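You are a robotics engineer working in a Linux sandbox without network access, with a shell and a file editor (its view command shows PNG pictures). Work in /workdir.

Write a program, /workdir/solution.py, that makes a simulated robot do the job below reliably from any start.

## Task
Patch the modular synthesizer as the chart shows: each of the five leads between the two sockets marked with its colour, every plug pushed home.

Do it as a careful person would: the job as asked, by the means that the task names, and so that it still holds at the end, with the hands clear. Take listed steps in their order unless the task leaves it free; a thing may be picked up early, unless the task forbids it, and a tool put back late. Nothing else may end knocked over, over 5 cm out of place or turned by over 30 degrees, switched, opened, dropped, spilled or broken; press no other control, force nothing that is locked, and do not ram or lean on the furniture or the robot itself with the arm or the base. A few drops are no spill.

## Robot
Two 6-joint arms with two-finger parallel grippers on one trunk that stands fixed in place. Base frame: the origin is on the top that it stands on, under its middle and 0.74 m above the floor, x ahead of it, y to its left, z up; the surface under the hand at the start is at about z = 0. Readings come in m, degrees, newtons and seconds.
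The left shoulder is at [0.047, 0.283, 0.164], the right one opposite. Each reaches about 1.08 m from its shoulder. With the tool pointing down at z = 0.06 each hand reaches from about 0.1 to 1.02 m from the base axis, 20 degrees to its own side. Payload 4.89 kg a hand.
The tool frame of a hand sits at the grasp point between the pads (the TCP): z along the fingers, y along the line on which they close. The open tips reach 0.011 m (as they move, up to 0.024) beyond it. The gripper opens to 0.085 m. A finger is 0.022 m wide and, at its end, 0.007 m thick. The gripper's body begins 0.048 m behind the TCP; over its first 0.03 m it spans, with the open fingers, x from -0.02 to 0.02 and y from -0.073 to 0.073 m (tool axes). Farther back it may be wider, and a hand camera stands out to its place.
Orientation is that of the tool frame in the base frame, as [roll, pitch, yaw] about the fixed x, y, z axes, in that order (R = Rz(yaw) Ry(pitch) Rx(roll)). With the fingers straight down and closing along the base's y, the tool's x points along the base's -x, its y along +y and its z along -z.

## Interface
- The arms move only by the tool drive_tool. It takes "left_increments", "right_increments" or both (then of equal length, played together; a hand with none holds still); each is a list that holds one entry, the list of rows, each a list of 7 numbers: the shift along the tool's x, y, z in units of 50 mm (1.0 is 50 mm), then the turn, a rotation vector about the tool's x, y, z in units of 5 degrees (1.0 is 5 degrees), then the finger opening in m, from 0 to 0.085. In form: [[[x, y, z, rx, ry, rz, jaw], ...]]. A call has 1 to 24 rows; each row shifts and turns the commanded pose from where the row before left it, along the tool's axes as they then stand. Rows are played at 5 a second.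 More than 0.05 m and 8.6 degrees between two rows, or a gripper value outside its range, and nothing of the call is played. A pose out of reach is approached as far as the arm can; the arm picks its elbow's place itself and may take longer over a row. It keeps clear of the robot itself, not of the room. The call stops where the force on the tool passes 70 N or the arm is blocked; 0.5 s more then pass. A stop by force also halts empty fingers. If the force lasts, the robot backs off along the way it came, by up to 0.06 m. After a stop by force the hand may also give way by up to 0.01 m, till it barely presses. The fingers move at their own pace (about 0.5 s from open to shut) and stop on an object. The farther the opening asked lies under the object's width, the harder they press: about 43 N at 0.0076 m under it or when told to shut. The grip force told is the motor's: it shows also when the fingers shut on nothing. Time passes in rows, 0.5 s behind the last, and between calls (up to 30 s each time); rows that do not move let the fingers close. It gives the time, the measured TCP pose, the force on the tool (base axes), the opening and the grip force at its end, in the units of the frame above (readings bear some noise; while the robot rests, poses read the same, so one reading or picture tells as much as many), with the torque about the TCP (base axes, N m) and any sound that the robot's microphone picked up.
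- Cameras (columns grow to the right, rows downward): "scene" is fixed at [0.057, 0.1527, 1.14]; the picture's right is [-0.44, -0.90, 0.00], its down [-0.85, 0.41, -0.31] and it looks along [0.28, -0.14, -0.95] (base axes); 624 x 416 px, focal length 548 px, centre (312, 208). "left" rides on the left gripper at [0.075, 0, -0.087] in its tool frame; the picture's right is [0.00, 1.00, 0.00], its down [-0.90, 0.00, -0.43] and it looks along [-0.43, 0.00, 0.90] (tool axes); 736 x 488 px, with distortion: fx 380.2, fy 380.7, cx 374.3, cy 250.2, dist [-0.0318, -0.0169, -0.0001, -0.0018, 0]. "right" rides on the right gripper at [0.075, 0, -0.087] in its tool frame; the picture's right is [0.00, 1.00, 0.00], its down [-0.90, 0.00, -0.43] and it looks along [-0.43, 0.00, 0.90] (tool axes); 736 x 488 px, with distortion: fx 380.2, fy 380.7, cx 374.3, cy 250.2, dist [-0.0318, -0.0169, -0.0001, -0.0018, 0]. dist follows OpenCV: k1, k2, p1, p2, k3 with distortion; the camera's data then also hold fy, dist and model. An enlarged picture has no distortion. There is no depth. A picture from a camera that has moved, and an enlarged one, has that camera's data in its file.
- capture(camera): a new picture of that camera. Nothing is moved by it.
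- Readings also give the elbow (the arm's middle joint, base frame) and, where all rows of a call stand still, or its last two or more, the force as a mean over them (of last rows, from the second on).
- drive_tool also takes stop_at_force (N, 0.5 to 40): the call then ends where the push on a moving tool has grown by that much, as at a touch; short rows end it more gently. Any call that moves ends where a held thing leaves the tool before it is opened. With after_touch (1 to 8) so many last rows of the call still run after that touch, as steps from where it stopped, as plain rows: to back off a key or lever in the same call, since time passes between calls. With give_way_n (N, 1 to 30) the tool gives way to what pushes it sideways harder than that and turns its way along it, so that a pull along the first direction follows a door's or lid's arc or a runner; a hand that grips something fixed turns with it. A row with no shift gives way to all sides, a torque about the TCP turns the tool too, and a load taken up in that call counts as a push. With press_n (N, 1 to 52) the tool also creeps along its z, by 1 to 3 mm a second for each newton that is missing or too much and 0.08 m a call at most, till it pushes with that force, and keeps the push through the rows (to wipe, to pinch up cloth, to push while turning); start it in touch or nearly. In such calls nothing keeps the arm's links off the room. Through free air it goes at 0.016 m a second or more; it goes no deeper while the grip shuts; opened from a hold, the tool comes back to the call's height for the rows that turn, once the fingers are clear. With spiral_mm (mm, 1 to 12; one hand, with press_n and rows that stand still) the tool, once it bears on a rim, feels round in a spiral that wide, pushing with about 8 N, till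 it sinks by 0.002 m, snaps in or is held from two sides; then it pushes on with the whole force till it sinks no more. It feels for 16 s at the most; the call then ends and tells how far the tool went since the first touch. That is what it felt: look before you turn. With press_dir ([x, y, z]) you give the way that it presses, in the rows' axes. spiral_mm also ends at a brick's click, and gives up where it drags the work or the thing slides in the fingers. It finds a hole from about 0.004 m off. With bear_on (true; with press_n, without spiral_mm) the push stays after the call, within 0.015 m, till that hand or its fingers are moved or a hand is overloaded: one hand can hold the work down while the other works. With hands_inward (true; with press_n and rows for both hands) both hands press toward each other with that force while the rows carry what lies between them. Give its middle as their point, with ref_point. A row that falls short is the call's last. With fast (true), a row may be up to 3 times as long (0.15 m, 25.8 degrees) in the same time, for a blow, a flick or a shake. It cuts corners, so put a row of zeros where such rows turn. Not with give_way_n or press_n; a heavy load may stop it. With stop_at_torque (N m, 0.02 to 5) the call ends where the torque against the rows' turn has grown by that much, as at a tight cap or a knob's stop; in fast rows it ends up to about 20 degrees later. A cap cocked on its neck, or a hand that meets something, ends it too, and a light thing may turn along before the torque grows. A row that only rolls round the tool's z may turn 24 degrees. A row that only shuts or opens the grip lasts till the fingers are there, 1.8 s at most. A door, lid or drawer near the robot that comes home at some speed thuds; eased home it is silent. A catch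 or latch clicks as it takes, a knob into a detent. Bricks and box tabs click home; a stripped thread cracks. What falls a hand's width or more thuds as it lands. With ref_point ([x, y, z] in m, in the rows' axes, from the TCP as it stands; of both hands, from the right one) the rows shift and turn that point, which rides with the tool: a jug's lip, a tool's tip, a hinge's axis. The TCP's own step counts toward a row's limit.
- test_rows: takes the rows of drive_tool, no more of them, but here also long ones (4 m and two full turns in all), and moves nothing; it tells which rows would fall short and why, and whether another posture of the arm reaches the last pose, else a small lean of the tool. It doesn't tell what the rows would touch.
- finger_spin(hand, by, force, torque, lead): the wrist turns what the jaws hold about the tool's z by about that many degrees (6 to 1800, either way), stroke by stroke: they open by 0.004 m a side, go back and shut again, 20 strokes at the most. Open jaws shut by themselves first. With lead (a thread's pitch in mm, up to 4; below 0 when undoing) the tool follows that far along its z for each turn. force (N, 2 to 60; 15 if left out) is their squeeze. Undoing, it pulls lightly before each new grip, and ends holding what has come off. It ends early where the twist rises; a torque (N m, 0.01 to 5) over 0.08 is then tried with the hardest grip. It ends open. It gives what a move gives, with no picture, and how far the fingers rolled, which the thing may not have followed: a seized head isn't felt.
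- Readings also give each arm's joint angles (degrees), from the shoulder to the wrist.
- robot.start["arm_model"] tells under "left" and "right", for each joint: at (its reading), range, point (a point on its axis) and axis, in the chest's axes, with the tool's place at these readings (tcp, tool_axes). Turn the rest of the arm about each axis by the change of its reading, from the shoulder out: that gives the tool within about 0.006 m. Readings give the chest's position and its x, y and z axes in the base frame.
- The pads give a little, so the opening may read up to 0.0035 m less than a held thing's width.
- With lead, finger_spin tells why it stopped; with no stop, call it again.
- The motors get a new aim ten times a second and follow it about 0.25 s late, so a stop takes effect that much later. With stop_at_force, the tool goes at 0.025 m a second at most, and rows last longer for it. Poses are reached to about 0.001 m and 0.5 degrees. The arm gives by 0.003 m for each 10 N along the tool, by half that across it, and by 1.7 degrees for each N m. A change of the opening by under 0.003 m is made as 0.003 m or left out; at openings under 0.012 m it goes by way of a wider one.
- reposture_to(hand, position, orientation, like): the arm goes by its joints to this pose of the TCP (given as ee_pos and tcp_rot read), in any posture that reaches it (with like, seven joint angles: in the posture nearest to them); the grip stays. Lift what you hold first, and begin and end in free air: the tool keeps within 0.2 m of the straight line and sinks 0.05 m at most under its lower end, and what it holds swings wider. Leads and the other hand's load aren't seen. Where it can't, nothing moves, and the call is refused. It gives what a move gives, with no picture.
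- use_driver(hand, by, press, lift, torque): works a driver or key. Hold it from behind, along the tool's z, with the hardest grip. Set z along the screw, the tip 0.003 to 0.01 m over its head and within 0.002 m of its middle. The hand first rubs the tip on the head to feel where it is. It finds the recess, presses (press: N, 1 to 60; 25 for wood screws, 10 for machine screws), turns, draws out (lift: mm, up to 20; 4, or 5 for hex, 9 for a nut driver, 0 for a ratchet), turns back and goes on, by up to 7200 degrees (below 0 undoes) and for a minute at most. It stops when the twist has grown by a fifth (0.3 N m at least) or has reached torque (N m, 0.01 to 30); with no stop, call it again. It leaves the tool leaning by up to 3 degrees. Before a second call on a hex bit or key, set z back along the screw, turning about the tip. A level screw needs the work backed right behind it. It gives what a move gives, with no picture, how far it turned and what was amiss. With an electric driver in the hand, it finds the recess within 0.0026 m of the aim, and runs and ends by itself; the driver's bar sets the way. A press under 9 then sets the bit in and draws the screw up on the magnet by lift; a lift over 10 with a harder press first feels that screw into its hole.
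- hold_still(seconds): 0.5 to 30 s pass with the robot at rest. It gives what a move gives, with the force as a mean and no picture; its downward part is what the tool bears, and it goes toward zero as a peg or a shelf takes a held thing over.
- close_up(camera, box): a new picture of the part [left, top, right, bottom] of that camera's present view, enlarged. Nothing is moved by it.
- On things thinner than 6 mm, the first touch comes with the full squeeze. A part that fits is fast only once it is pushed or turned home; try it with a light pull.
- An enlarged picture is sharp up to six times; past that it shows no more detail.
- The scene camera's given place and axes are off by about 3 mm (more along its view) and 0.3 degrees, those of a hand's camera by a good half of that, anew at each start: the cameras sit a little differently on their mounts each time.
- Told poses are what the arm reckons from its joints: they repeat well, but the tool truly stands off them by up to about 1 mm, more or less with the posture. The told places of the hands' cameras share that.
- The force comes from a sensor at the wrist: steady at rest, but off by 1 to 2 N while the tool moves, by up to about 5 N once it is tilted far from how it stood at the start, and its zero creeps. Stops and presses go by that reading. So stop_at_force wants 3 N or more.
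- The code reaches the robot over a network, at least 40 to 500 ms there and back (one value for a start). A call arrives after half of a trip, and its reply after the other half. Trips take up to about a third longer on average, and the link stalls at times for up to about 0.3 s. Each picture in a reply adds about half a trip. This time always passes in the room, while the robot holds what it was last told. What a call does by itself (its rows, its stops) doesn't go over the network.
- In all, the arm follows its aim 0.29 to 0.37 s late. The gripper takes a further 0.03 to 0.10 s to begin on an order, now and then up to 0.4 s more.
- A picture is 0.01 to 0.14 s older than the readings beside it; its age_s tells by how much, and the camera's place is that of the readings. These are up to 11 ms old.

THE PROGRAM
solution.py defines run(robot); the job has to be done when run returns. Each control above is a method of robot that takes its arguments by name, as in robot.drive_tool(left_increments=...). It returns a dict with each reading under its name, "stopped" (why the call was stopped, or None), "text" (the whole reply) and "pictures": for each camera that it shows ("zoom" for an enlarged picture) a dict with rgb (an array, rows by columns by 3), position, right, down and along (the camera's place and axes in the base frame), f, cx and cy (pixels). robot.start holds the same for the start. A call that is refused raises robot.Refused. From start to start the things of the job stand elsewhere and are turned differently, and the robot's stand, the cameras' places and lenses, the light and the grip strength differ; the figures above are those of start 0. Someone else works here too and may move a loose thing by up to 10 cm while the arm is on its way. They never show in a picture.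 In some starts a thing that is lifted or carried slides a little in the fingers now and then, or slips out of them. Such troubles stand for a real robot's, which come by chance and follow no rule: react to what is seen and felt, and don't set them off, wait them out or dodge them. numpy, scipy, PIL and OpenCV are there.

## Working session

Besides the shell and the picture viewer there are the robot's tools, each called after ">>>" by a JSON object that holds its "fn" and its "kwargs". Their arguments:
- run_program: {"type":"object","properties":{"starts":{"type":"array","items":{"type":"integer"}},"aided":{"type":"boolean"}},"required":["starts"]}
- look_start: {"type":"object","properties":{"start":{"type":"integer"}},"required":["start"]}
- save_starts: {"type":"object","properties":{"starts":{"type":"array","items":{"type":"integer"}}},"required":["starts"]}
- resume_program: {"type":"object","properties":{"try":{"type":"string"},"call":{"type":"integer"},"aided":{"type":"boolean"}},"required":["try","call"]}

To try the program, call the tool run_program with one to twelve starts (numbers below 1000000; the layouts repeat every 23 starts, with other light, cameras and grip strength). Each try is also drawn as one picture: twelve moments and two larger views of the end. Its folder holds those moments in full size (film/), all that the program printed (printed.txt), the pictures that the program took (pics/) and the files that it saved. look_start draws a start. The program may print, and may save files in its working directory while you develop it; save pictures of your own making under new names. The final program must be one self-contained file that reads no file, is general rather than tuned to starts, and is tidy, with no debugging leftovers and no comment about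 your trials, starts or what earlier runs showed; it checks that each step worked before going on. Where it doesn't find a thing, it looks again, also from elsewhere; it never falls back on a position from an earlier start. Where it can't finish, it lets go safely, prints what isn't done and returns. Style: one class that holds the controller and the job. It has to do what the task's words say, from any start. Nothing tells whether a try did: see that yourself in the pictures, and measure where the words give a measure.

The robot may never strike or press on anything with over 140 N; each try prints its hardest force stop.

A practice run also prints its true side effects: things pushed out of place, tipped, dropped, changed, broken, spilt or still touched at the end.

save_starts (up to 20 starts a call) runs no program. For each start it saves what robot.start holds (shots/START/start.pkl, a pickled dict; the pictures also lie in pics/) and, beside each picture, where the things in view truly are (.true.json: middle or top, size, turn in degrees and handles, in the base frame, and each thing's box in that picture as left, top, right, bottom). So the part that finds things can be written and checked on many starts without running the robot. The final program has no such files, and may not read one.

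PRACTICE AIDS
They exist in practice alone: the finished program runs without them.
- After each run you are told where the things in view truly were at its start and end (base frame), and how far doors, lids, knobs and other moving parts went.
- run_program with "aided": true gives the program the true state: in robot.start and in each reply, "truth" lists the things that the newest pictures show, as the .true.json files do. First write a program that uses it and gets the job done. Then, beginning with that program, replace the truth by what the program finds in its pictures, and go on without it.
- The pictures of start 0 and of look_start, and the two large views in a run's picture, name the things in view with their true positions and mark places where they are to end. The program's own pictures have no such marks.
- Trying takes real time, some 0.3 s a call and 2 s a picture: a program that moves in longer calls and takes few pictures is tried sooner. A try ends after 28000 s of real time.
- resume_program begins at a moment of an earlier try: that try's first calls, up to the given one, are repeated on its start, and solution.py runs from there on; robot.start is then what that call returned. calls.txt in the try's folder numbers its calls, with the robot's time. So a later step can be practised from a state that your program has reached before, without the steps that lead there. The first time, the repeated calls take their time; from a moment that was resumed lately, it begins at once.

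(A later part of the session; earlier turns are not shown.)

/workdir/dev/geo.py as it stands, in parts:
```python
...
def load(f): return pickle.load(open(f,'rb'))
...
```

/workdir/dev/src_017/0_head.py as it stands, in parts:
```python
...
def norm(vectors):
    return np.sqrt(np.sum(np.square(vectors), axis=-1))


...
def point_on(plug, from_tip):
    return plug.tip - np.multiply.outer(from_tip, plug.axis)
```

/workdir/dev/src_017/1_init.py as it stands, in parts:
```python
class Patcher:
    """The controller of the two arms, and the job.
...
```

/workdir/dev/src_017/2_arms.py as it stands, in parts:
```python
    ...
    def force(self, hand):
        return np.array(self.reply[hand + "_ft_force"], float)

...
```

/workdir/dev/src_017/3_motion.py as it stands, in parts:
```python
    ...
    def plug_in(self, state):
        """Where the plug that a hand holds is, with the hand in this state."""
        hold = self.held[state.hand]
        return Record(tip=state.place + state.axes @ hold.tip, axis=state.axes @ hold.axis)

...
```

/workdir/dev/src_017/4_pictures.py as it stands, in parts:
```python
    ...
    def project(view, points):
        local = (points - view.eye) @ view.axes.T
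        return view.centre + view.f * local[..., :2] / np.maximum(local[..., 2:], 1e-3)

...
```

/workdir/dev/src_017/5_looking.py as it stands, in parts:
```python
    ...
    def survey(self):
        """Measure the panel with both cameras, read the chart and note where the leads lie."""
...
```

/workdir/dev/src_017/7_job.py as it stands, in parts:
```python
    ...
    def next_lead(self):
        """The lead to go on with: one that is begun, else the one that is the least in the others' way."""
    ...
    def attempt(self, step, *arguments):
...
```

```bash
cd /workdir; cat src/5_looking.py; cat dev/e6.py dev/build.py dev/off.py dev/ed.py dev/resume.py dev/lg.sh dev/sb.sh
```

```text
    # ------------------------------------------------------------------ looking

    def snap_from(self, hand, place, axes):
        """A view from this pose, or from the nearest one that is free."""
        shifts = [np.array(shift) for shift in itertools.product((0, -0.03, -0.06), (0, -0.03, 0.03), (0, 0.04))]
        poses = [(10 * norm(shift), place + shift, axes) for shift in shifts]
        self.travel(self.reachable(hand, poses, JAW_OPEN), {hand: JAW_OPEN})
        return self.snap(hand)

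    def in_sight(self, state, target):
        eye = state.place + state.axes @ CAMERA
        links, palm = self.spheres(self.state(OTHER[state.hand]))
        body = np.vstack([*links, palm, *self.spheres(state)[0][:3]])
        return (np.all(segment_distance(eye, target, body[:, :3]) > body[:, 3] + 0.005)
                and not any(box_hides(box, eye, target) for box in (self.case, self.chart, POLE) if box))

    def stereo(self, hand, target, facing, distance):
        """Two views of a place from side by side, if possible with the camera on the facing side of the hand."""
        poses = []
        for yaw, lean, farther in itertools.product(np.radians(np.arange(0, 360, 20)), (0, 0.3, -0.3, 0.55), (0, 0.07)):
            side = heading(yaw)
            axes = frame(-UP * np.cos(lean) - side * np.sin(lean), side)
            poses.append((0.3 * angle_between(side, unit(level(facing))) + abs(lean) + 5 * farther,
                          target - axes[:, 2] * (distance + farther) - axes[:, 1] * 0.2 * distance, axes))

        def options():
            for option in self.reachable(hand, poses, JAW_OPEN):
                first = option.goals[hand]
                option.second = self.shifted(first, first.axes[:, 1] * 0.4 * distance)
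                if (option.second and np.abs(option.second.joints - first.joints).max() < 0.8
                        and self.clearance({hand: option.second}, None, {hand: JAW_OPEN}, True) >= MARGIN
                        and self.in_sight(first, target) and self.in_sight(option.second, target)):
                    yield option

        second = self.travel(options(), {hand: JAW_OPEN}).second
        views = [self.snap(hand)]
        self.glide(second, step=0.04)
        return views + [self.snap(hand)]

    def free_plugs(self, views, colour):
        """The plugs of a colour in the views that are neither in a socket nor in a hand."""
        taken = [self.sockets[index] + 0.016 * UP for index, name in self.filled.items() if name == colour]
        taken += [point_on(self.plug_in(self.state(hand)), BARREL_MIDDLE) for hand in HANDS if self.held[hand]]
        plugs = [plug for plug in self.find_plugs(views, colour)
                 if all(norm(point_on(plug, BARREL_MIDDLE) - point) > 0.02 for point in taken)]
        for plug in plugs:
            plug.views = views
        return [self.rest(plug, colour) for plug in plugs[:2]]

    def note_plugs(self, views):
        for colour in HUES:
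            if self.missing(colour):
                plugs = self.free_plugs(views, colour)
                unseen = [old for old in self.loose[colour]
                          if not all(self.visible(view, point_on(old, BARREL_MIDDLE)) for view in views)]
                self.loose[colour] = (plugs + unseen)[:2]

    def survey(self):
        """Measure the panel with both cameras, read the chart and note where the leads lie."""
        down = frame(-UP, -AHEAD)
        panel_views, chart_views = [], []
        self.park("right")
        for hand in HANDS:
            side = SIDE[hand] * LEFT
            for spot in ((0.33, 0), (0.3, 0.2), (0.3, -0.2), (0.42, 0), (0.22, 0)):
                view = self.snap_from(hand, np.array([*spot, 0.33]), down)
                rings = self.on_plane(view, self.find_rings(view, CASE_HEIGHT), CASE_HEIGHT * UP)
                if len(rings) >= 2 * len(HUES):
                    break
            else:
                raise RuntimeError("the synthesizer's sockets were not found")
            middle = np.median(rings, axis=0)
            panel_views += [view, self.snap_from(hand, middle + 0.03 * side + 0.2 * UP, frame(-UP, side)),
                            self.snap_from(hand, middle + 0.04 * AHEAD + 0.15 * UP, frame(-UP - 0.45 * AHEAD, -AHEAD)),
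                            self.snap_from(hand, middle - 0.03 * side + 0.2 * UP, frame(-UP, -side))]
            chart_views.append(self.snap_from(hand, middle * LEFT + 0.06 * side + [0.4, 0, 0.35],
                                              frame(0.7 * AHEAD - UP, -AHEAD)))
            if hand == "left":
                self.park(hand)
        if not self.measure_panel(panel_views):
            raise RuntimeError("the synthesizer's sockets could not be measured")
        for view in chart_views:
            self.mount_view(view, self.mount[view.hand])
        others = itertools.product((0.33, 0.42), (0, 0.1, -0.1), (0.5, 0.9))
        while not self.read_chart(chart_views):
            x, y, lean = next(others, (None, None, None))
            if x is None:
                raise RuntimeError("the chart could not be read")
            chart_views = [self.snap_from("right", np.array([x, y + shift, 0.36]), frame(lean * AHEAD - UP, -AHEAD))
                           for shift in (-0.05, 0.05)]
        self.log("patch", self.patch, "wall", self.wall, self.sockets.T * 1000)  #D
        for hand in ("right", "left"):
            side = SIDE[hand] * LEFT
            self.note_plugs(self.stereo(hand, level(self.case.middle) + 0.28 * side, side, 0.33))
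            self.park(hand)
        self.log("loose", {c: [(p.tip * 1000).round() for p in ps] for c, ps in self.loose.items()})  #D

    def missing(self, colour):
        return [index for index in self.patch[colour] if index not in self.filled]

def run(robot):
    import traceback
    p=Patcher(robot); t=_time.time()
    try: p.run()
    except Exception as e: print(repr(e)[:200]); p.log(traceback.format_exc())
    print(len(p.filled))
"""build.py [final] [extra.py]: join src/*.py into solution.py; lines ending in #D are dropped for the final."""
import sys,glob,re,os
os.chdir('/workdir')
final='final' in sys.argv
text=''.join(open(f).read() for f in sorted(glob.glob('src/*.py')))
if final: text=''.join(l for l in text.splitlines(True) if not l.rstrip().endswith('#D'))
else:
    text+=open('dev/trace.py').read()
    for f in sys.argv[1:]:
        if f.endswith('.py'): text+=open(f).read()
open('solution.py' if 'off' not in sys.argv else 'dev/sol.py','w').write(text)
compile(text,'s','exec')
import pickle,json,numpy as np,cv2,time
from types import SimpleNamespace as R
import sol
from sol import *
sol.Patcher.log=lambda self,*a: print(' '.join('%.3f' % v if isinstance(v, (float, np.floating)) else str(v) for v in a))
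def mk(s): return Patcher(R(start=pickle.load(open(f'/workdir/shots/{s}/start.pkl','rb'))))
def vw(P,hand,f):
    p=pickle.load(open(f,'rb')); P.reply=p['state']; return P.develop(hand,p)
def truth(s): return json.load(open(f'/workdir/shots/{s}/pics/000_scene.true.json'))['things']
import glob,re
def ld(run,n,P=None):
    f=glob.glob(f'/workdir/runs/{run}/v{n:03d}_*.pkl')[0]
    v,keep=pickle.load(open(f,'rb')); v.rgb=cv2.imread(f[:-4]+'.jpg')[...,::-1].astype(np.float32); v.tints={}
    if P is None:
        s=int(re.search(r'start(\d+)',run).group(1)); P=mk(s%23 if s%23<12 else 0); P.offline=True
    vars(P).update(keep)
    caps=sorted(glob.glob(f'/workdir/runs/{run}/pics/*_left.png')+glob.glob(f'/workdir/runs/{run}/pics/*_right.png'),key=lambda f:int(f.split('/')[-1].split('_')[0]))
    caps=[c for c in caps if not c.split('/')[-1].startswith('000')]
    first=int(re.search(r'v(\d+)_',sorted(glob.glob(f'/workdir/runs/{run}/v*.pkl'))[0]).group(1))
    last=int(re.search(r"v(\d+)_",sorted(glob.glob(f"/workdir/runs/{run}/v*.pkl"))[-1]).group(1)); c=caps[n-last-1]; pic=json.load(open(c[:-4]+'.json')); pic['rgb']=cv2.imread(c)[...,::-1]
    assert v.hand in c
    v=P.develop(v.hand,pic)
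    return P,v
def draw(P,v,colour,plug,search=.002,z=4,half=70):
    c=P.project(v,point_on(plug,.04)); o=np.round(c-half)
    M=np.array([[z,0,-o[0]*z+(z-1)/2],[0,z,-o[1]*z+(z-1)/2]],float)
    im=cv2.warpAffine(np.clip(v.rgb[...,::-1],0,255).astype(np.uint8),M,(2*half*z,2*half*z),flags=cv2.INTER_CUBIC)
    T=lambda p:tuple(int(round(x)) for x in M@[*p,1])
    pts,out=P.outline(v,plug); seen=P.visible(v,pts)&P.visible(v,pts+.001*out)
    for p,s in zip(P.project(v,pts),seen): cv2.circle(im,T(p),2,(255,255,255) if s else (255,0,0),-1)
    for p in P.edges(v,colour,plug,search).pixels: cv2.circle(im,T(p),4,(0,255,0),1)
    cv2.drawMarker(im,T(P.project(v,plug.tip)),(255,255,0),cv2.MARKER_CROSS,10)
    return im
def show(ims,cols=4):
    ims=list(ims)+[np.zeros_like(ims[0])]*(-len(ims)%cols)
    cv2.imwrite('/workdir/pics/a.png',np.vstack([np.hstack(ims[i:i+cols]) for i in range(0,len(ims),cols)]))
def put(P,s,width=None):
    h=s.hand; P.reply[h+'_ee_pos']=s.place-P.mount[h][6:]; P.reply[h+'_tcp_rot']=Rotation.from_matrix(s.axes).as_euler('xyz',degrees=True)
    P.reply[h+'_joint angles']=np.insert(np.degrees(s.joints),2,0)
    if width is not None: P.reply[h+'_width']=width
def snapat(run,t):
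    return [int(b) for a,b in re.findall(r'^ *([\d.]+) snap v(\d+)',open(f'/workdir/runs/{run}/log.txt').read(),re.M) if float(a)<=t][-1]
import re,glob
def sub(f,a,b):
    f=glob.glob('/workdir/src/%s*'%f)[0]; s=open(f).read(); assert s.count(a)==1,(f,s.count(a),a); open(f,'w').write(s.replace(a,b))
def method(name,text):
    """replace (or with empty text delete) a method wherever it is"""
    for f in sorted(glob.glob('/workdir/src/*.py')):
        s=open(f).read()
        m=re.search(r'(    @staticmethod\n)?    def %s\(.*?\n\n(?=    def |    @|    # ---|\Z)'%name,s,re.S)
        if m:
            open(f,'w').write(s[:m.start()]+(text.strip('\n')+'\n\n' if text else '')+s[m.end():]); return
    raise KeyError(name)
"""resume.py RUN VIEWNUM 'python code using p' : solution.py that restores the state at that picture; prints the call number"""
import sys,glob,base64,pickle,subprocess,re,zlib
sys.path.insert(0,'/workdir/dev')
run,n,code=sys.argv[1],int(sys.argv[2]),sys.argv[3]
v,keep=pickle.load(open(glob.glob(f'/workdir/runs/{run}/v{n:03d}_*.pkl')[0],'rb'))
s=int(re.search(r'start(\d+)',run).group(1))
start=keep.pop('start',None) or {k:v for k,v in pickle.load(open(f'/workdir/shots/{s}/start.pkl','rb')).items() if k!='pictures'}
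blob=base64.b64encode(zlib.compress(pickle.dumps((start,keep)))).decode()
body='\n'.join('        '+l for l in code.splitlines())
open('/tmp/res.py','w').write(f'''
def run(robot):
    import traceback,base64,zlib
    start,keep=_pickle.loads(zlib.decompress(base64.b64decode("{blob}")))
    p=Patcher(Record(start=start)); p.robot=robot; vars(p).update(keep); _N[0]={n}; _START.update(start)
    try:
{body}
    except Exception as e: print(repr(e)[:200]); p.log(traceback.format_exc())
    print(p.filled)
''')
subprocess.run(['python3','/workdir/dev/build.py','/tmp/res.py'])
caps=[l for l in open(f'/workdir/runs/{run}/calls.txt') if 'capture' in l]
first=int(re.search(r'v(\d+)_',sorted(glob.glob(f'/workdir/runs/{run}/v*.pkl'))[0]).group(1))
print(caps[n-1][:80] if len(caps)>=n else ('rel',caps[n-first][:80]))
#!/bin/bash
# lg.sh RUN FROM_T TO_T : compact log
awk -v a=${2:-0} -v b=${3:-99999} '($1+0>=a && $1+0<=b) || $1+0==0' /workdir/runs/$1/log.txt | grep -v -E "${4:-^$}" | sed -E 's/ +/ /g; s/array//g; s/\[ /[/g; s/ \]/]/g' | cut -c1-${5:-200}
#!/bin/bash
# sb.sh RUNPREFIX : setbacks and snags of each start
for d in $(ls -d /workdir/runs/$1_start* | sort -V); do echo "== ${d##*start}: $(grep -E 'SETBACK|SNAG|UNPLUG|INSPECT|Error' $d/log.txt | sed -E 's/ +/ /g; s/^ //; s/\.[0-9] / /; s/SETBACK (the )?//; s/SNAG.*/SNAG/; s/ plug is no longer where it was seen/ gone/; s/a move met with resistance/resist/; s/ was found//' | cut -c1-45 | head -${2:-14} | tr '\n' ';')"; done
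```

```bash
cd /workdir; cat dev/trace.py; cat /tmp/t6.py; ls runs/017_start0 | head -20; ls runs/017_start0 | wc -l; df -h /workdir | tail -1
```

```text
# ---- development only
import re as _re, pickle as _pickle, time as _time
np.set_printoptions(precision=2, suppress=True, linewidth=200)
_LOG = None
def _log(self, *a):
    global _LOG
    if _LOG is None: _LOG = open('log.txt', 'w')
    _LOG.write('%6.1f ' % self.reply['time_s'] + _re.sub(r'np\.float\d+\((-?\d+\.?\d{0,2})\d*\)', r'\1', ' '.join('%.3f' % v if isinstance(v, (float, np.floating)) else str(v) for v in a)).replace('\n ', ' ') + '\n'); _LOG.flush()
Patcher.log = _log
Patcher.dump = lambda self, view: None
_N = [0]
_START = {}
def _dump(self, view):
    if getattr(self, 'offline', False) or not hasattr(self.robot, 'capture'): return
    _N[0] += 1
    name = 'v%03d_%s' % (_N[0], view.hand[0])
    img = np.clip(view.rgb, 0, 255).astype(np.uint8)
    cv2.imwrite(name + '.jpg', img[..., ::-1], [cv2.IMWRITE_JPEG_QUALITY, 95, cv2.IMWRITE_JPEG_SAMPLING_FACTOR, cv2.IMWRITE_JPEG_SAMPLING_FACTOR_444])
    keep = {k: v for k, v in vars(self).items() if k not in ('robot', 'shapes', 'loose', 'reply', 'arms', 'random')}
    keep['reply'] = {k: v for k, v in self.reply.items() if k not in ('pictures', 'arm_model')}
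    if not _START: _START.update({k: v for k, v in self.robot.start.items() if k != 'pictures'})
    keep['start'] = _START
    keep['loose'] = {c: [Record(tip=p.tip, axis=p.axis) for p in ps] for c, ps in self.loose.items()}
    _pickle.dump((Record(**{k: v for k, v in vars(view).items() if k not in ('rgb', 'tints')}), keep), open(name + '.pkl', 'wb'))
    view.name = name
    self.log('snap', name)
Patcher.dump = _dump
def _scene(self):
    if not SCENES: return
    p = self.robot.close_up(camera='scene', box=[130, 60, 490, 400])['pictures']['zoom']
    cv2.imwrite('s%04d.jpg' % self.reply['time_s'], p['rgb'][..., ::-1])
Patcher.scene = _scene
SCENES = True
from off import *
sol.Patcher.log=lambda *a:None
import os
rows=[]
for run in sorted(os.listdir('/workdir/runs')):
    if run[:3] not in('015','017'): continue
    L=open(f'/workdir/runs/{run}/log.txt').read().splitlines()
    for k,l in enumerate(L):
        if ' INSERT ' in l:
            blk=[]
            for m in L[k+1:k+40]:
                if ' INSERT ' in m or 'SETBACK' in m or 'PICK' in m: break
                blk.append(m)
            snaps=[int(x) for m in blk for x in re.findall(r'snap v(\d+)',m)]
            pushes=[m for m in blk if 'pushed' in m]
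            if not snaps or not pushes: continue
            rows.append((run,l,snaps,pushes))
def work(r):
    run,l,snaps,pushes=r
    f=glob.glob(f'/workdir/runs/{run}/v{snaps[0]:03d}_*.pkl')[0]
    v,keep=pickle.load(open(f,'rb')); P=PP; vars(P).update(keep)
    v.rgb=cv2.imread(f[:-4]+'.jpg')[...,::-1].astype(np.float32); v.tints={}
    st=P.state(v.hand); hold=P.held[v.hand]; pl=P.plug_in(st)
    near=unit((v.eye-pl.tip)-pl.axis*((v.eye-pl.tip)@pl.axis)); side=cross(pl.axis,near)
    S=np.arange(-0.015,0.075,0.00025); W=np.arange(-.009,.009,.00025)
    pts=pl.tip-S[:,None,None]*pl.axis+BARREL_RADIUS*near+W[None,:,None]*side
    px=P.project(v,pts).astype(np.float32)
    im=cv2.remap(v.rgb,px[...,0],px[...,1],cv2.INTER_CUBIC)
    idx=int(l.split()[4]); after=None
    if len(snaps)>1:
        v2,k2=pickle.load(open(glob.glob(f'/workdir/runs/{run}/v{snaps[1]:03d}_*.pkl')[0],'rb')); vars(P).update(k2); s2=P.state(v.hand)
        trail=P.trails.get(idx)
        if trail is not None:
            d=s2.place+s2.axes@hold.tip-P.sockets[idx]; after=(d@trail*1000,d@cross(UP,trail)*1000)
    return dict(run=run,t=float(l.split()[0]),hand=v.hand,colour=hold.colour,first=sum(i in keep['filled'] for i in P.patch[hold.colour])==0,im=im,pushes=pushes,after=after,tip=hold.tip,axis=hold.axis,idx=idx)
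PP=mk(0)
R_=[work(r) for r in rows]
pickle.dump(R_,open('/tmp/holds.pkl','wb'))
for name,sel in (('hit',[r for r in R_ if len(r['pushes'])==1]),('miss',[r for r in R_ if len(r['pushes'])>1])):
    a=np.array([r['after'] for r in sel if r['after']])
    print(name,len(sel),'first',sum(r['first'] for r in sel),'left',sum(r['hand']=='left' for r in sel),'after',a.mean(0).round(2),a.std(0).round(2),'tip',(np.mean([r['tip'] for r in sel],0)*1000).round(1),'ax',np.mean([r['axis'] for r in sel],0).round(3))
miss=[r for r in R_ if len(r['pushes'])>1][:13]; hit=[r for r in R_ if len(r['pushes'])==1][::14][:11]
out=[]
for r in miss+hit:
    im=np.clip(255*(np.clip(r['im'],0,255)/200)**.6,0,255).astype(np.uint8)[...,::-1].copy()
    for s in (28,60): im[int((s+15)*4),:10]=255; im[int((s+15)*4),-10:]=255
    cv2.putText(im,'M' if len(r['pushes'])>1 else 'h',(2,14),0,.5,(255,0,255),1); out.append(im)
cv2.imwrite('/workdir/pics/a.png',np.hstack(out))
calls.txt
film
film.png
log.txt
pics
printed.txt
s0180.jpg
s0451.jpg
s0580.jpg
s0582.jpg
s0583.jpg
s0646.jpg
s0697.jpg
s0701.jpg
s0706.jpg
s0709.jpg
s0720.jpg
s0721.jpg
s0725.jpg
s0727.jpg
293
/dev/vda        252G  4.0G   78G   5% /
```

```bash
cd /workdir; grep -h -B8 "did not go home" runs/017_start*/log.txt | grep -E "pushed|INSERT|SETBACK" | cut -c1-220
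```

```text
1474.2 pushed 0:2 0:9 0:16 0:23 42.500
1482.0 pushed 0:2 0:9 0:16 0:23 42.700
1489.8 pushed 0:2 0:9 0:17 0:23 42.900
1497.7 SETBACK the blue plug did not go home
 976.1 pushed -0:2 -0:10 -0:18 -0:26 41.300
 982.6 pushed 0:3 0:10 0:18 41.500
 989.4 pushed -0:2 -0:10 -0:18 42.200
 997.1 SETBACK the yellow plug did not go home
1925.7 pushed 1:2 1:9 1:17 1:24 41.900
1943.7 pushed 6:2 10:1 11:5 13:10 16:9 18:11 19:17 20:21 21:26 25:20 27:25 28:32 28:40 42.100
1953.1 SETBACK the yellow plug did not go home
2432.6 pushed -3:1 -3:8 -3:14 -3:18 42.300
2441.7 pushed 3:1 3:8 3:15 4:22 41.700
2450.5 pushed -3:2 -3:9 -3:15 -3:22 41.400
2458.1 SETBACK the blue plug did not go home
2591.1 pushed 6:3 6:11 6:18 6:25 41.200
2598.8 pushed -2:2 -2:9 -2:16 -2:23 41.600
2606.4 pushed -2:2 -2:8 -2:16 -2:22 41.100
2614.1 SETBACK the blue plug did not go home
 440.6 pushed 0:3 0:10 0:18 0:25 42.400
 448.4 pushed 0:2 0:10 0:18 0:25 42.900
 456.0 pushed 1:2 1:10 1:17 1:25 43.200
 463.8 SETBACK the green plug did not go home
 729.8 pushed -0:1 -0:8 -0:16 -0:23 35.400
 737.6 pushed -0:1 -0:8 -0:16 0:24 36.000
 745.7 pushed 0:2 0:9 0:17 0:22 36.100
 753.7 SETBACK the red plug did not go home
1012.9 INSERT right red 12 [387.11 132.98  60.17] [ 0.26 -0.97  0.  ]
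1036.1 pushed 7:1 9:3 10:7 14:5 15:8 17:12 18:17 19:22 24:16 25:21 25:27 25:34 27:36 29:39 35.700
1045.7 SETBACK the red plug did not go home
1674.5 pushed -0:2 -0:10 -0:18 -0:25 35.600
1683.8 pushed 1:-0 3:2 6:6 6:14 6:22 35.300
1692.4 pushed -0:2 -0:9 -0:17 -0:25 35.500
1700.2 SETBACK the blue plug did not go home
 418.6 pushed 1:1 1:9 1:16 1:23 42.400
 438.4 pushed 7:1 9:1 11:4 13:8 16:6 18:9 20:14 20:19 24:16 27:18 27:23 28:28 28:36 30:39 42.800
 447.9 SETBACK the green plug did not go home
```

```bash
cd /workdir; cat > /tmp/t7.py <<'E'
import pickle
R=pickle.load(open('/tmp/holds.pkl','rb'))
for r in R:
    if len(r['pushes'])>1 and r['run'].startswith('017'):
        print(r['run'][4:],r['t'],r['hand'][0],r['colour'],r['idx'],'1st' if r['first'] else '2nd',(r['tip']*1000).round(1)[[0,2]],r['axis'].round(2)[0])
        for p in r['pushes']: print('     ',p.split('pushed')[1][:110])
E
python3 /tmp/t7.py | head -130
```

```text
start0 408.3 r green 2 1st [14.4 64. ] 0.25
       1:-0 1:8 1:16 1:24 43.100
       6:2 10:1 11:6 12:12 15:10 18:11 20:13 23:12 26:12 30:11* 31:16* 31:26* 42.900
start0 539.9 l green 5 2nd [13.8 64.2] 0.26
       2:0 2:8 2:15 2:22 42.800
       2:1 2:8 2:16 2:22 42.700
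       2:1 2:9 2:16 3:22 42.800
       3:1 3:6 8:3 8:11 8:18 8:25 42.800
start0 989.4 l red 12 1st [13.6 63.6] 0.25
       1:1 1:8 1:16 1:24 42.800
       6:1 10:1 11:5 13:7 16:6 18:9 20:13 24:10 26:10 29:12 31:14* 31:24* 42.400
start0 1442.4 r blue 7 2nd [13.7 64.7] 0.25
       0:1 0:8 0:16 0:22 42.800
       0:1 0:8 2:10 9:2 9:9 10:14 10:20 43.000
       0:2 0:9 0:16 0:23 42.500
       0:2 0:9 0:16 0:23 42.700
       0:2 0:9 0:17 0:23 42.900
start0 1653.2 l yellow 11 1st [14.3 64.5] 0.26
       2:2 2:8 2:16 2:24 42.400
       6:0 9:1 12:2 13:5 17:5 19:6 20:10 22:11 26:11 28:12 31:11* 32:19* 32:27* 43.200
start1 403.0 r green 2 1st [13.3 63.6] 0.25
       0:1 0:9 0:17 0:24 41.300
       2:0 4:1 7:2 10:4 11:8 14:9 17:9 18:18 19:20 22:20 25:19 28:20 30:22* 41.800
start1 949.8 r yellow 4 1st [14.2 63.6] 0.26
       0:2 0:8 0:16 0:25 41.900
       7:2 8:5 8:14 9:20 41.800
       -0:2 -0:10 -0:18 -0:26 41.300
       0:3 0:10 0:18 41.500
       -0:2 -0:10 -0:18 42.200
start1 1285.8 r blue 7 2nd [14.4 63.7] 0.26
       1:0 1:8 1:15 1:21 42.600
       1:2 1:8 1:16 1:23 41.700
       0:3 0:10 0:18 0:24 41.600
       3:1 4:2 7:5 7:13 7:18 7:25 42.100
start1 1604.8 l blue 9 1st [13.9 64.1] 0.26
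       0:2 0:9 0:17 0:24 42.400
       6:1 9:2 10:7 12:10 15:9 18:10 19:15 20:20 24:16 27:16 30:16* 30:22* 30:29* 42.000
start1 1915.0 l yellow 11 1st [13.5 64. ] 0.25
       1:2 1:9 1:17 1:24 41.900
       6:2 10:1 11:5 13:10 16:9 18:11 19:17 20:21 21:26 25:20 27:25 28:32 28:40 42.100
start1 2405.5 l blue 9 2nd [13.9 64.1] 0.26
       6:4 6:9 6:15 7:20 41.700
       -3:3 -3:10 -3:16 -3:23 42.000
       -3:1 -3:8 -3:14 -3:18 42.300
       3:1 3:8 3:15 4:22 41.700
       -3:2 -3:9 -3:15 -3:22 41.400
start1 2564.3 r blue 9 2nd [13.6 64.2] 0.25
       -2:0 -2:7 -2:15 -2:21 41.800
       -2:2 -2:8 -2:15 -2:22 42.100
       6:3 6:11 6:18 6:25 41.200
       -2:2 -2:9 -2:16 -2:23 41.600
       -2:2 -2:8 -2:16 -2:22 41.100
start10 147.1 r purple 0 1st [13.2 64.5] 0.26
       1:2 1:9 1:18 1:25 29.800
       7:2 10:1 12:5 15:4 18:5 19:9 21:13 25:10 27:10 30:10* 31:18* 31:23* 29.800
start2 261.1 l purple 3 2nd [13.4 64.1] 0.26
       -0:1 -0:7 -0:15 -0:21 42.700
       6:2 9:5 10:9 11:16 11:18 17:12 18:18 20:19 24:17 27:17 30:16* 30:22* 30:29* 42.500
start2 413.4 r green 2 1st [13.9 64.4] 0.26
       1:2 0:9 0:17 1:24 43.300
       6:2 9:2 9:8 10:16 10:23 43.700
       0:3 0:10 0:18 0:25 42.400
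       0:2 0:10 0:18 0:25 42.900
       1:2 1:10 1:17 1:25 43.200
start5 142.9 r purple 1 1st [14.2 64. ] 0.26
       1:1 1:9 1:18 1:25 31.700
       7:1 10:0 12:2 15:3 17:4 19:7 21:10 23:11 27:10 30:10 32:15* 32:23* 32.300
start5 398.7 r green 2 1st [14.  63.2] 0.26
       0:2 0:8 0:16 0:24 32.200
       6:1 9:1 12:4 14:5 17:6 18:10 20:12 23:12 26:13 29:13* 30:18* 30:25* 31.800
start6 157.4 r purple 0 1st [13.4 64.1] 0.25
       1:1 1:8 1:16 1:24 30.800
       7:0 9:1 11:6 12:8 16:7 18:9 18:15 20:21 23:20 27:18 28:19 31:22* 30.800
start6 284.5 l purple 3 2nd [13.3 64.5] 0.26
       -0:1 -0:7 -0:13 -0:20 30.800
       6:2 9:5 10:8 11:12 11:19 17:12 19:16 24:11 26:13 30:10* 30:18* 30:24* 30.400
start7 148.8 r purple 2 1st [13.7 63.9] 0.26
       0:1 0:8 0:17 0:25 35.700
       2:2 4:2 7:2 9:6 9:14 11:18 14:14 17:15 19:20 20:24 25:18 27:19 30:20* 30:29* 35.100
start7 702.2 l red 12 1st [13.7 64.4] 0.25
       0:1 0:8 0:16 0:23 35.700
       6:2 8:6 9:14 9:21 35.600
       -0:1 -0:8 -0:16 -0:23 35.400
       -0:1 -0:8 -0:16 0:24 36.000
       0:2 0:9 0:17 0:22 36.100
start7 1366.0 r yellow 3 1st [13.7 64.2] 0.26
       -0:0 -0:8 -0:16 -0:23 36.100
       6:1 9:2 11:5 14:6 16:8 19:10 21:12 24:11 26:13 29:12* 30:19* 30:24* 35.900
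start7 1647.4 l blue 9 1st [13.8 63.4] 0.26
       -0:1 -0:9 -0:17 -0:25 35.500
       -0:2 -0:10 -0:18 -0:25 36.200
       -0:2 -0:10 -0:18 -0:25 35.600
       1:-0 3:2 6:6 6:14 6:22 35.300
       -0:2 -0:9 -0:17 -0:25 35.500
start8 407.3 r green 1 1st [14.4 63.9] 0.26
       1:1 1:9 1:16 1:23 42.400
       7:1 9:1 11:4 13:8 16:6 18:9 20:14 20:19 24:16 27:18 27:23 28:28 28:36 30:39 42.800
start8 872.3 r red 10 1st [13.5 64.3] 0.26
       1:1 1:8 1:14 1:20 43.000
       3:0 6:1 8:1 11:4 12:7 13:10 17:9 18:12 20:15 21:19 24:19 28:18 31:17* 31:23* 43.200
start8 1416.4 l blue 9 1st [14.2 64.3] 0.26
       2:1 2:9 2:16 2:24 42.900
       6:2 10:1 11:4 13:8 16:8 18:11 20:14 21:19 25:17 28:15 31:14* 32:20* 32:28* 43.000
start9 155.1 r purple 0 1st [14. 64.] 0.26
       0:1 0:8 0:17 0:25 41.900
       6:0 10:1 11:5 14:5 17:5 19:10 20:12 23:12 26:12 29:12* 30:17* 30:26* 41.900
```

```bash
cd /workdir; python3 -c "
import json
t=json.load(open('shots/0/pics/000_scene.true.json'))
for x in t['things'][:9]: print(json.dumps(x)[:420])
print(len(t['things']))
"; dev/lg.sh 017_start2 380 470 'xxxx' 170
```

```text
{"name": "red patch lead", "centre": [0.225, 0.267, 0.003], "corners": [[0.237, 0.171, 0.007], [0.257, 0.332, 0.002], [0.211, 0.344, 0.002], [0.19, 0.177, 0.007]], "top_z": 0.007, "box": [184, 310, 271, 363]}
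{"name": "red patch plug", "centre": [0.186, 0.143, 0.007], "size": [0.014, 0.014, 0.072], "yaw": 26.0, "tilt": 90, "foot_top_z": [0.0, 0.014], "box": [270, 321, 304, 335]}
{"name": "red patch plug", "centre": [0.233, 0.137, 0.007], "size": [0.014, 0.014, 0.072], "yaw": 161.0, "tilt": 90, "foot_top_z": [0.0, 0.014], "box": [263, 299, 297, 313]}
{"name": "yellow patch lead", "centre": [0.315, 0.361, 0.003], "corners": [[0.321, 0.265, 0.007], [0.352, 0.423, 0.002], [0.303, 0.434, 0.002], [0.274, 0.274, 0.007]], "top_z": 0.007, "box": [125, 293, 210, 340]}
{"name": "yellow patch plug", "centre": [0.268, 0.241, 0.007], "size": [0.014, 0.014, 0.072], "yaw": 8.0, "tilt": 90, "foot_top_z": [0.0, 0.014], "box": [210, 307, 245, 319]}
{"name": "yellow patch plug", "centre": [0.314, 0.232, 0.007], "size": [0.014, 0.014, 0.072], "yaw": 162.0, "tilt": 90, "foot_top_z": [0.0, 0.014], "box": [206, 284, 240, 296]}
{"name": "blue patch lead", "centre": [0.194, -0.329, 0.003], "corners": [[0.2, -0.407, 0.002], [0.238, -0.391, 0.002], [0.18, -0.233, 0.007], [0.136, -0.251, 0.007]], "top_z": 0.007, "box": [449, 199, 513, 267]}
{"name": "blue patch plug", "centre": [0.123, -0.22, 0.007], "size": [0.014, 0.014, 0.072], "yaw": 12.0, "tilt": 90, "foot_top_z": [0.0, 0.014], "box": [445, 266, 468, 292]}
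{"name": "blue patch plug", "centre": [0.168, -0.201, 0.007], "size": [0.014, 0.014, 0.072], "yaw": -140.0, "tilt": 90, "foot_top_z": [0.0, 0.014], "box": [427, 251, 450, 277]}
16
 392.4 at right [526.2 -329.73 543.65] err [-0.11 -0.57 -2.16] 0.370 F [-0.1 0.5 -0.5] w 0.013 j [0. -3. 67. 73. 101. 49.] D 0
 392.4 LAY 0.017 2 [0.64 -0.77 0.] 1.000
 396.4 at right [526.8 -328.83 465.25] err [0.49 0.33 -0.56] 0.259 F [0.2 0.6 0.2] w 0.013 j [1. -7. 83. 86. 102. 50.] D 0
 402.4 at right [519.6 -321.13 336.05] err [-0.28 0.36 0.24] 0.304 F [-0.1 0.3 0.2] w 0.013 j [2. -9. 104. 104. 102. 51.] D 0
 407.7 at right [462.3 -253.03 265.25] err [0.27 -0.48 -0.56] 0.261 F [1. 0. 0.1] w 0.013 j [12. -11. 115. 111. 103. 61.] D 0
 413.4 at right [384.7 -160.73 226.95] err [-0.19 -0.1 0.45] 0.370 F [-0.7 -0.7 -0.3] w 0.013 j [28. -10. 119. 112. 104. 78.] D 56
 413.4 INSERT right green 2 [387.08 -163.23 60.69] [0.64 -0.77 0.]
 417.4 at right [384.7 -160.73 146.25] err [-0.19 -0.1 -0.25] 0.247 F [0.1 0.6 0.2] w 0.013 j [29. -4. 127. 126. 105. 78.] D 109
 417.4 snap v036_r
 417.4 hold (0.8, 11, ([0.19, 0.26, 0.48]), ([0. , 0.01, -0.]))
 418.9 at right [385.2 -160.63 137.15] err [0.42 -0.14 0.14] 0.386 F [-0.4 -0.4 0.3] w 0.013 j [29. -3. 128. 128. 105. 79.] D 112
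 420.6 STOP stopped in row 5 (right hand): the force on the tool changed by as much as was asked; the commanded pose now lies on the row's line, as far along as the tool 
 424.0 pushed 1:2 0:9 0:17 1:24 43.300
 426.7 at right [386.4 -162.93 134.85] err [-0.31 -0.14 -2.16] 0.440 F [-0.6 0.5 0.] w 0.013 j [28. -3. 128. 128. 105. 78.] D 109
 432.7 pushed 6:2 9:2 9:8 10:16 10:23 43.700
 435.7 at right [382.2 -158.93 134.65] err [-0.65 -0.73 -2.36] 0.420 F [-0.3 -0.3 -0.3] w 0.013 j [29. -3. 128. 128. 105. 78.] D 114
 437.2 STOP stopped in row 4 (right hand): the force on the tool changed by as much as was asked; the commanded pose now lies on the row's line, as far along as the tool 
 440.6 pushed 0:3 0:10 0:18 0:25 42.400
 443.5 at right [387.9 -165.33 135.75] err [-0.74 -0.24 -1.26] 0.532 F [-1.6 0.7 -0.8] w 0.013 j [28. -4. 128. 128. 105. 78.] D 107
 445.0 STOP stopped in row 4 (right hand): the force on the tool changed by as much as was asked; the commanded pose now lies on the row's line, as far along as the tool 
 448.4 pushed 0:2 0:10 0:18 0:25 42.900
 451.1 at right [380.6 -156.23 134.85] err [-0.33 -0.33 -2.16] 0.507 F [0.8 -1.3 -0.5] w 0.013 j [29. -3. 128. 128. 105. 79.] D 116
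 452.6 STOP stopped in row 4 (right hand): the force on the tool changed by as much as was asked; the commanded pose now lies on the row's line, as far along as the tool 
 456.0 pushed 1:2 1:10 1:17 1:25 43.200
 463.8 at right [379. -156.43 244.95] err [-0.3 -0.2 0.1] 0.000 F [0.1 -0.4 -0.8] w 0.013 j [30. -11. 117. 108. 105. 80.] D 43
 463.8 SETBACK the green plug did not go home
 463.8 PUT DOWN right
 468.9 at right [379.2 -156.33 335.05] err [0.2 0.1 0.1] 0.000 F [0.4 0.6 -1.] w 0.013 j [30. -13. 105. 94. 105. 80.] D 0
```

```bash
cd /workdir; cat > dev/e7.py <<'E'

_check, _nudge = Patcher.check_hold, Patcher.nudge
def _truth(self, hand, tag):
    state, hold = self.state(hand), self.held[hand]
    plug = self.plug_in(state)
    px = self.project(self.lastview, point_on(plug, 0.025))
    box = [int(px[0]-60), int(px[1]-50), int(px[0]+60), int(px[1]+50)]
    r = self.robot.close_up(camera=hand, box=box)
    z = r['pictures']['zoom']
    things = [t for t in r.get('truth', []) if t['name'] == hold.colour + ' patch plug']
    t = min(things, key=lambda t: norm(np.array(t['centre']) - point_on(plug, .036)), default=None)
    _pickle.dump((z, state, hold, self.mount[hand], t, self.lastview.told), open('z%04d.pkl' % self.reply['time_s'], 'wb'))
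    self.log('TRUTH', tag, t and ((np.array(t['centre']) - point_on(plug, .036)) @ state.axes * 1000, t.get('tilt'), t.get('yaw')), 'model tilt', np.degrees(np.arccos(abs(plug.axis[2]))), 'x', np.degrees(np.arctan2(state.axes[1,0], state.axes[0,0])), 'M', self.reply[hand + '_moment'] @ state.axes)
_snap = Patcher.snap
def snap(self, hand):
    self.lastview = _snap(self, hand); return self.lastview
def check_hold(self, hand):
    _check(self, hand); _truth(self, hand, 'hold')
def nudge(self, hand, shift, step=0.004, **o):
    r = _nudge(self, hand, shift, step, **o)
    if self.held[hand] and not self.held[hand].by_pin:
        s = self.state(hand)
        self.log('   n', self.plug_in(s).tip * 1000, 'F', self.force(hand), 'M', list(self.reply[hand + '_moment']))
    return r
Patcher.check_hold, Patcher.nudge, Patcher.snap = check_hold, nudge, snap
_dump0 = Patcher.dump
def dump(self, view):
    last = vars(self).pop('lastview', None); _dump0(self, view)
Patcher.dump = dump
SCENES = False
def run(robot):
    import traceback
    p=Patcher(robot)
    try:
        p.survey()
        for _ in range(3):
            if not p.attempt(p.patch_one, p.next_lead()): break
    except Exception as e: print(repr(e)[:200]); p.log(traceback.format_exc())
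    print(len(p.filled))
E
python3 dev/build.py dev/e7.py; grep -n "_moment" runs/017_start0/calls.txt | head -2; python3 -c "
import pickle
s=pickle.load(open('shots/0/start.pkl','rb')); print(type(s['left_moment']), s.keys())"
```

```text
<class 'list'> dict_keys(['stopped', 'text', 'time_s', 'left_ee_pos', 'left_tcp_rot', 'left_ft_force', 'left_moment', 'left_width', 'left_finger_force', 'left_joint angles', 'left_elbow', 'right_ee_pos', 'right_tcp_rot', 'right_ft_force', 'right_moment', 'right_width', 'right_finger_force', 'right_joint angles', 'right_elbow', 'chest position', 'chest axes', 'pictures', 'arm_model'])
```

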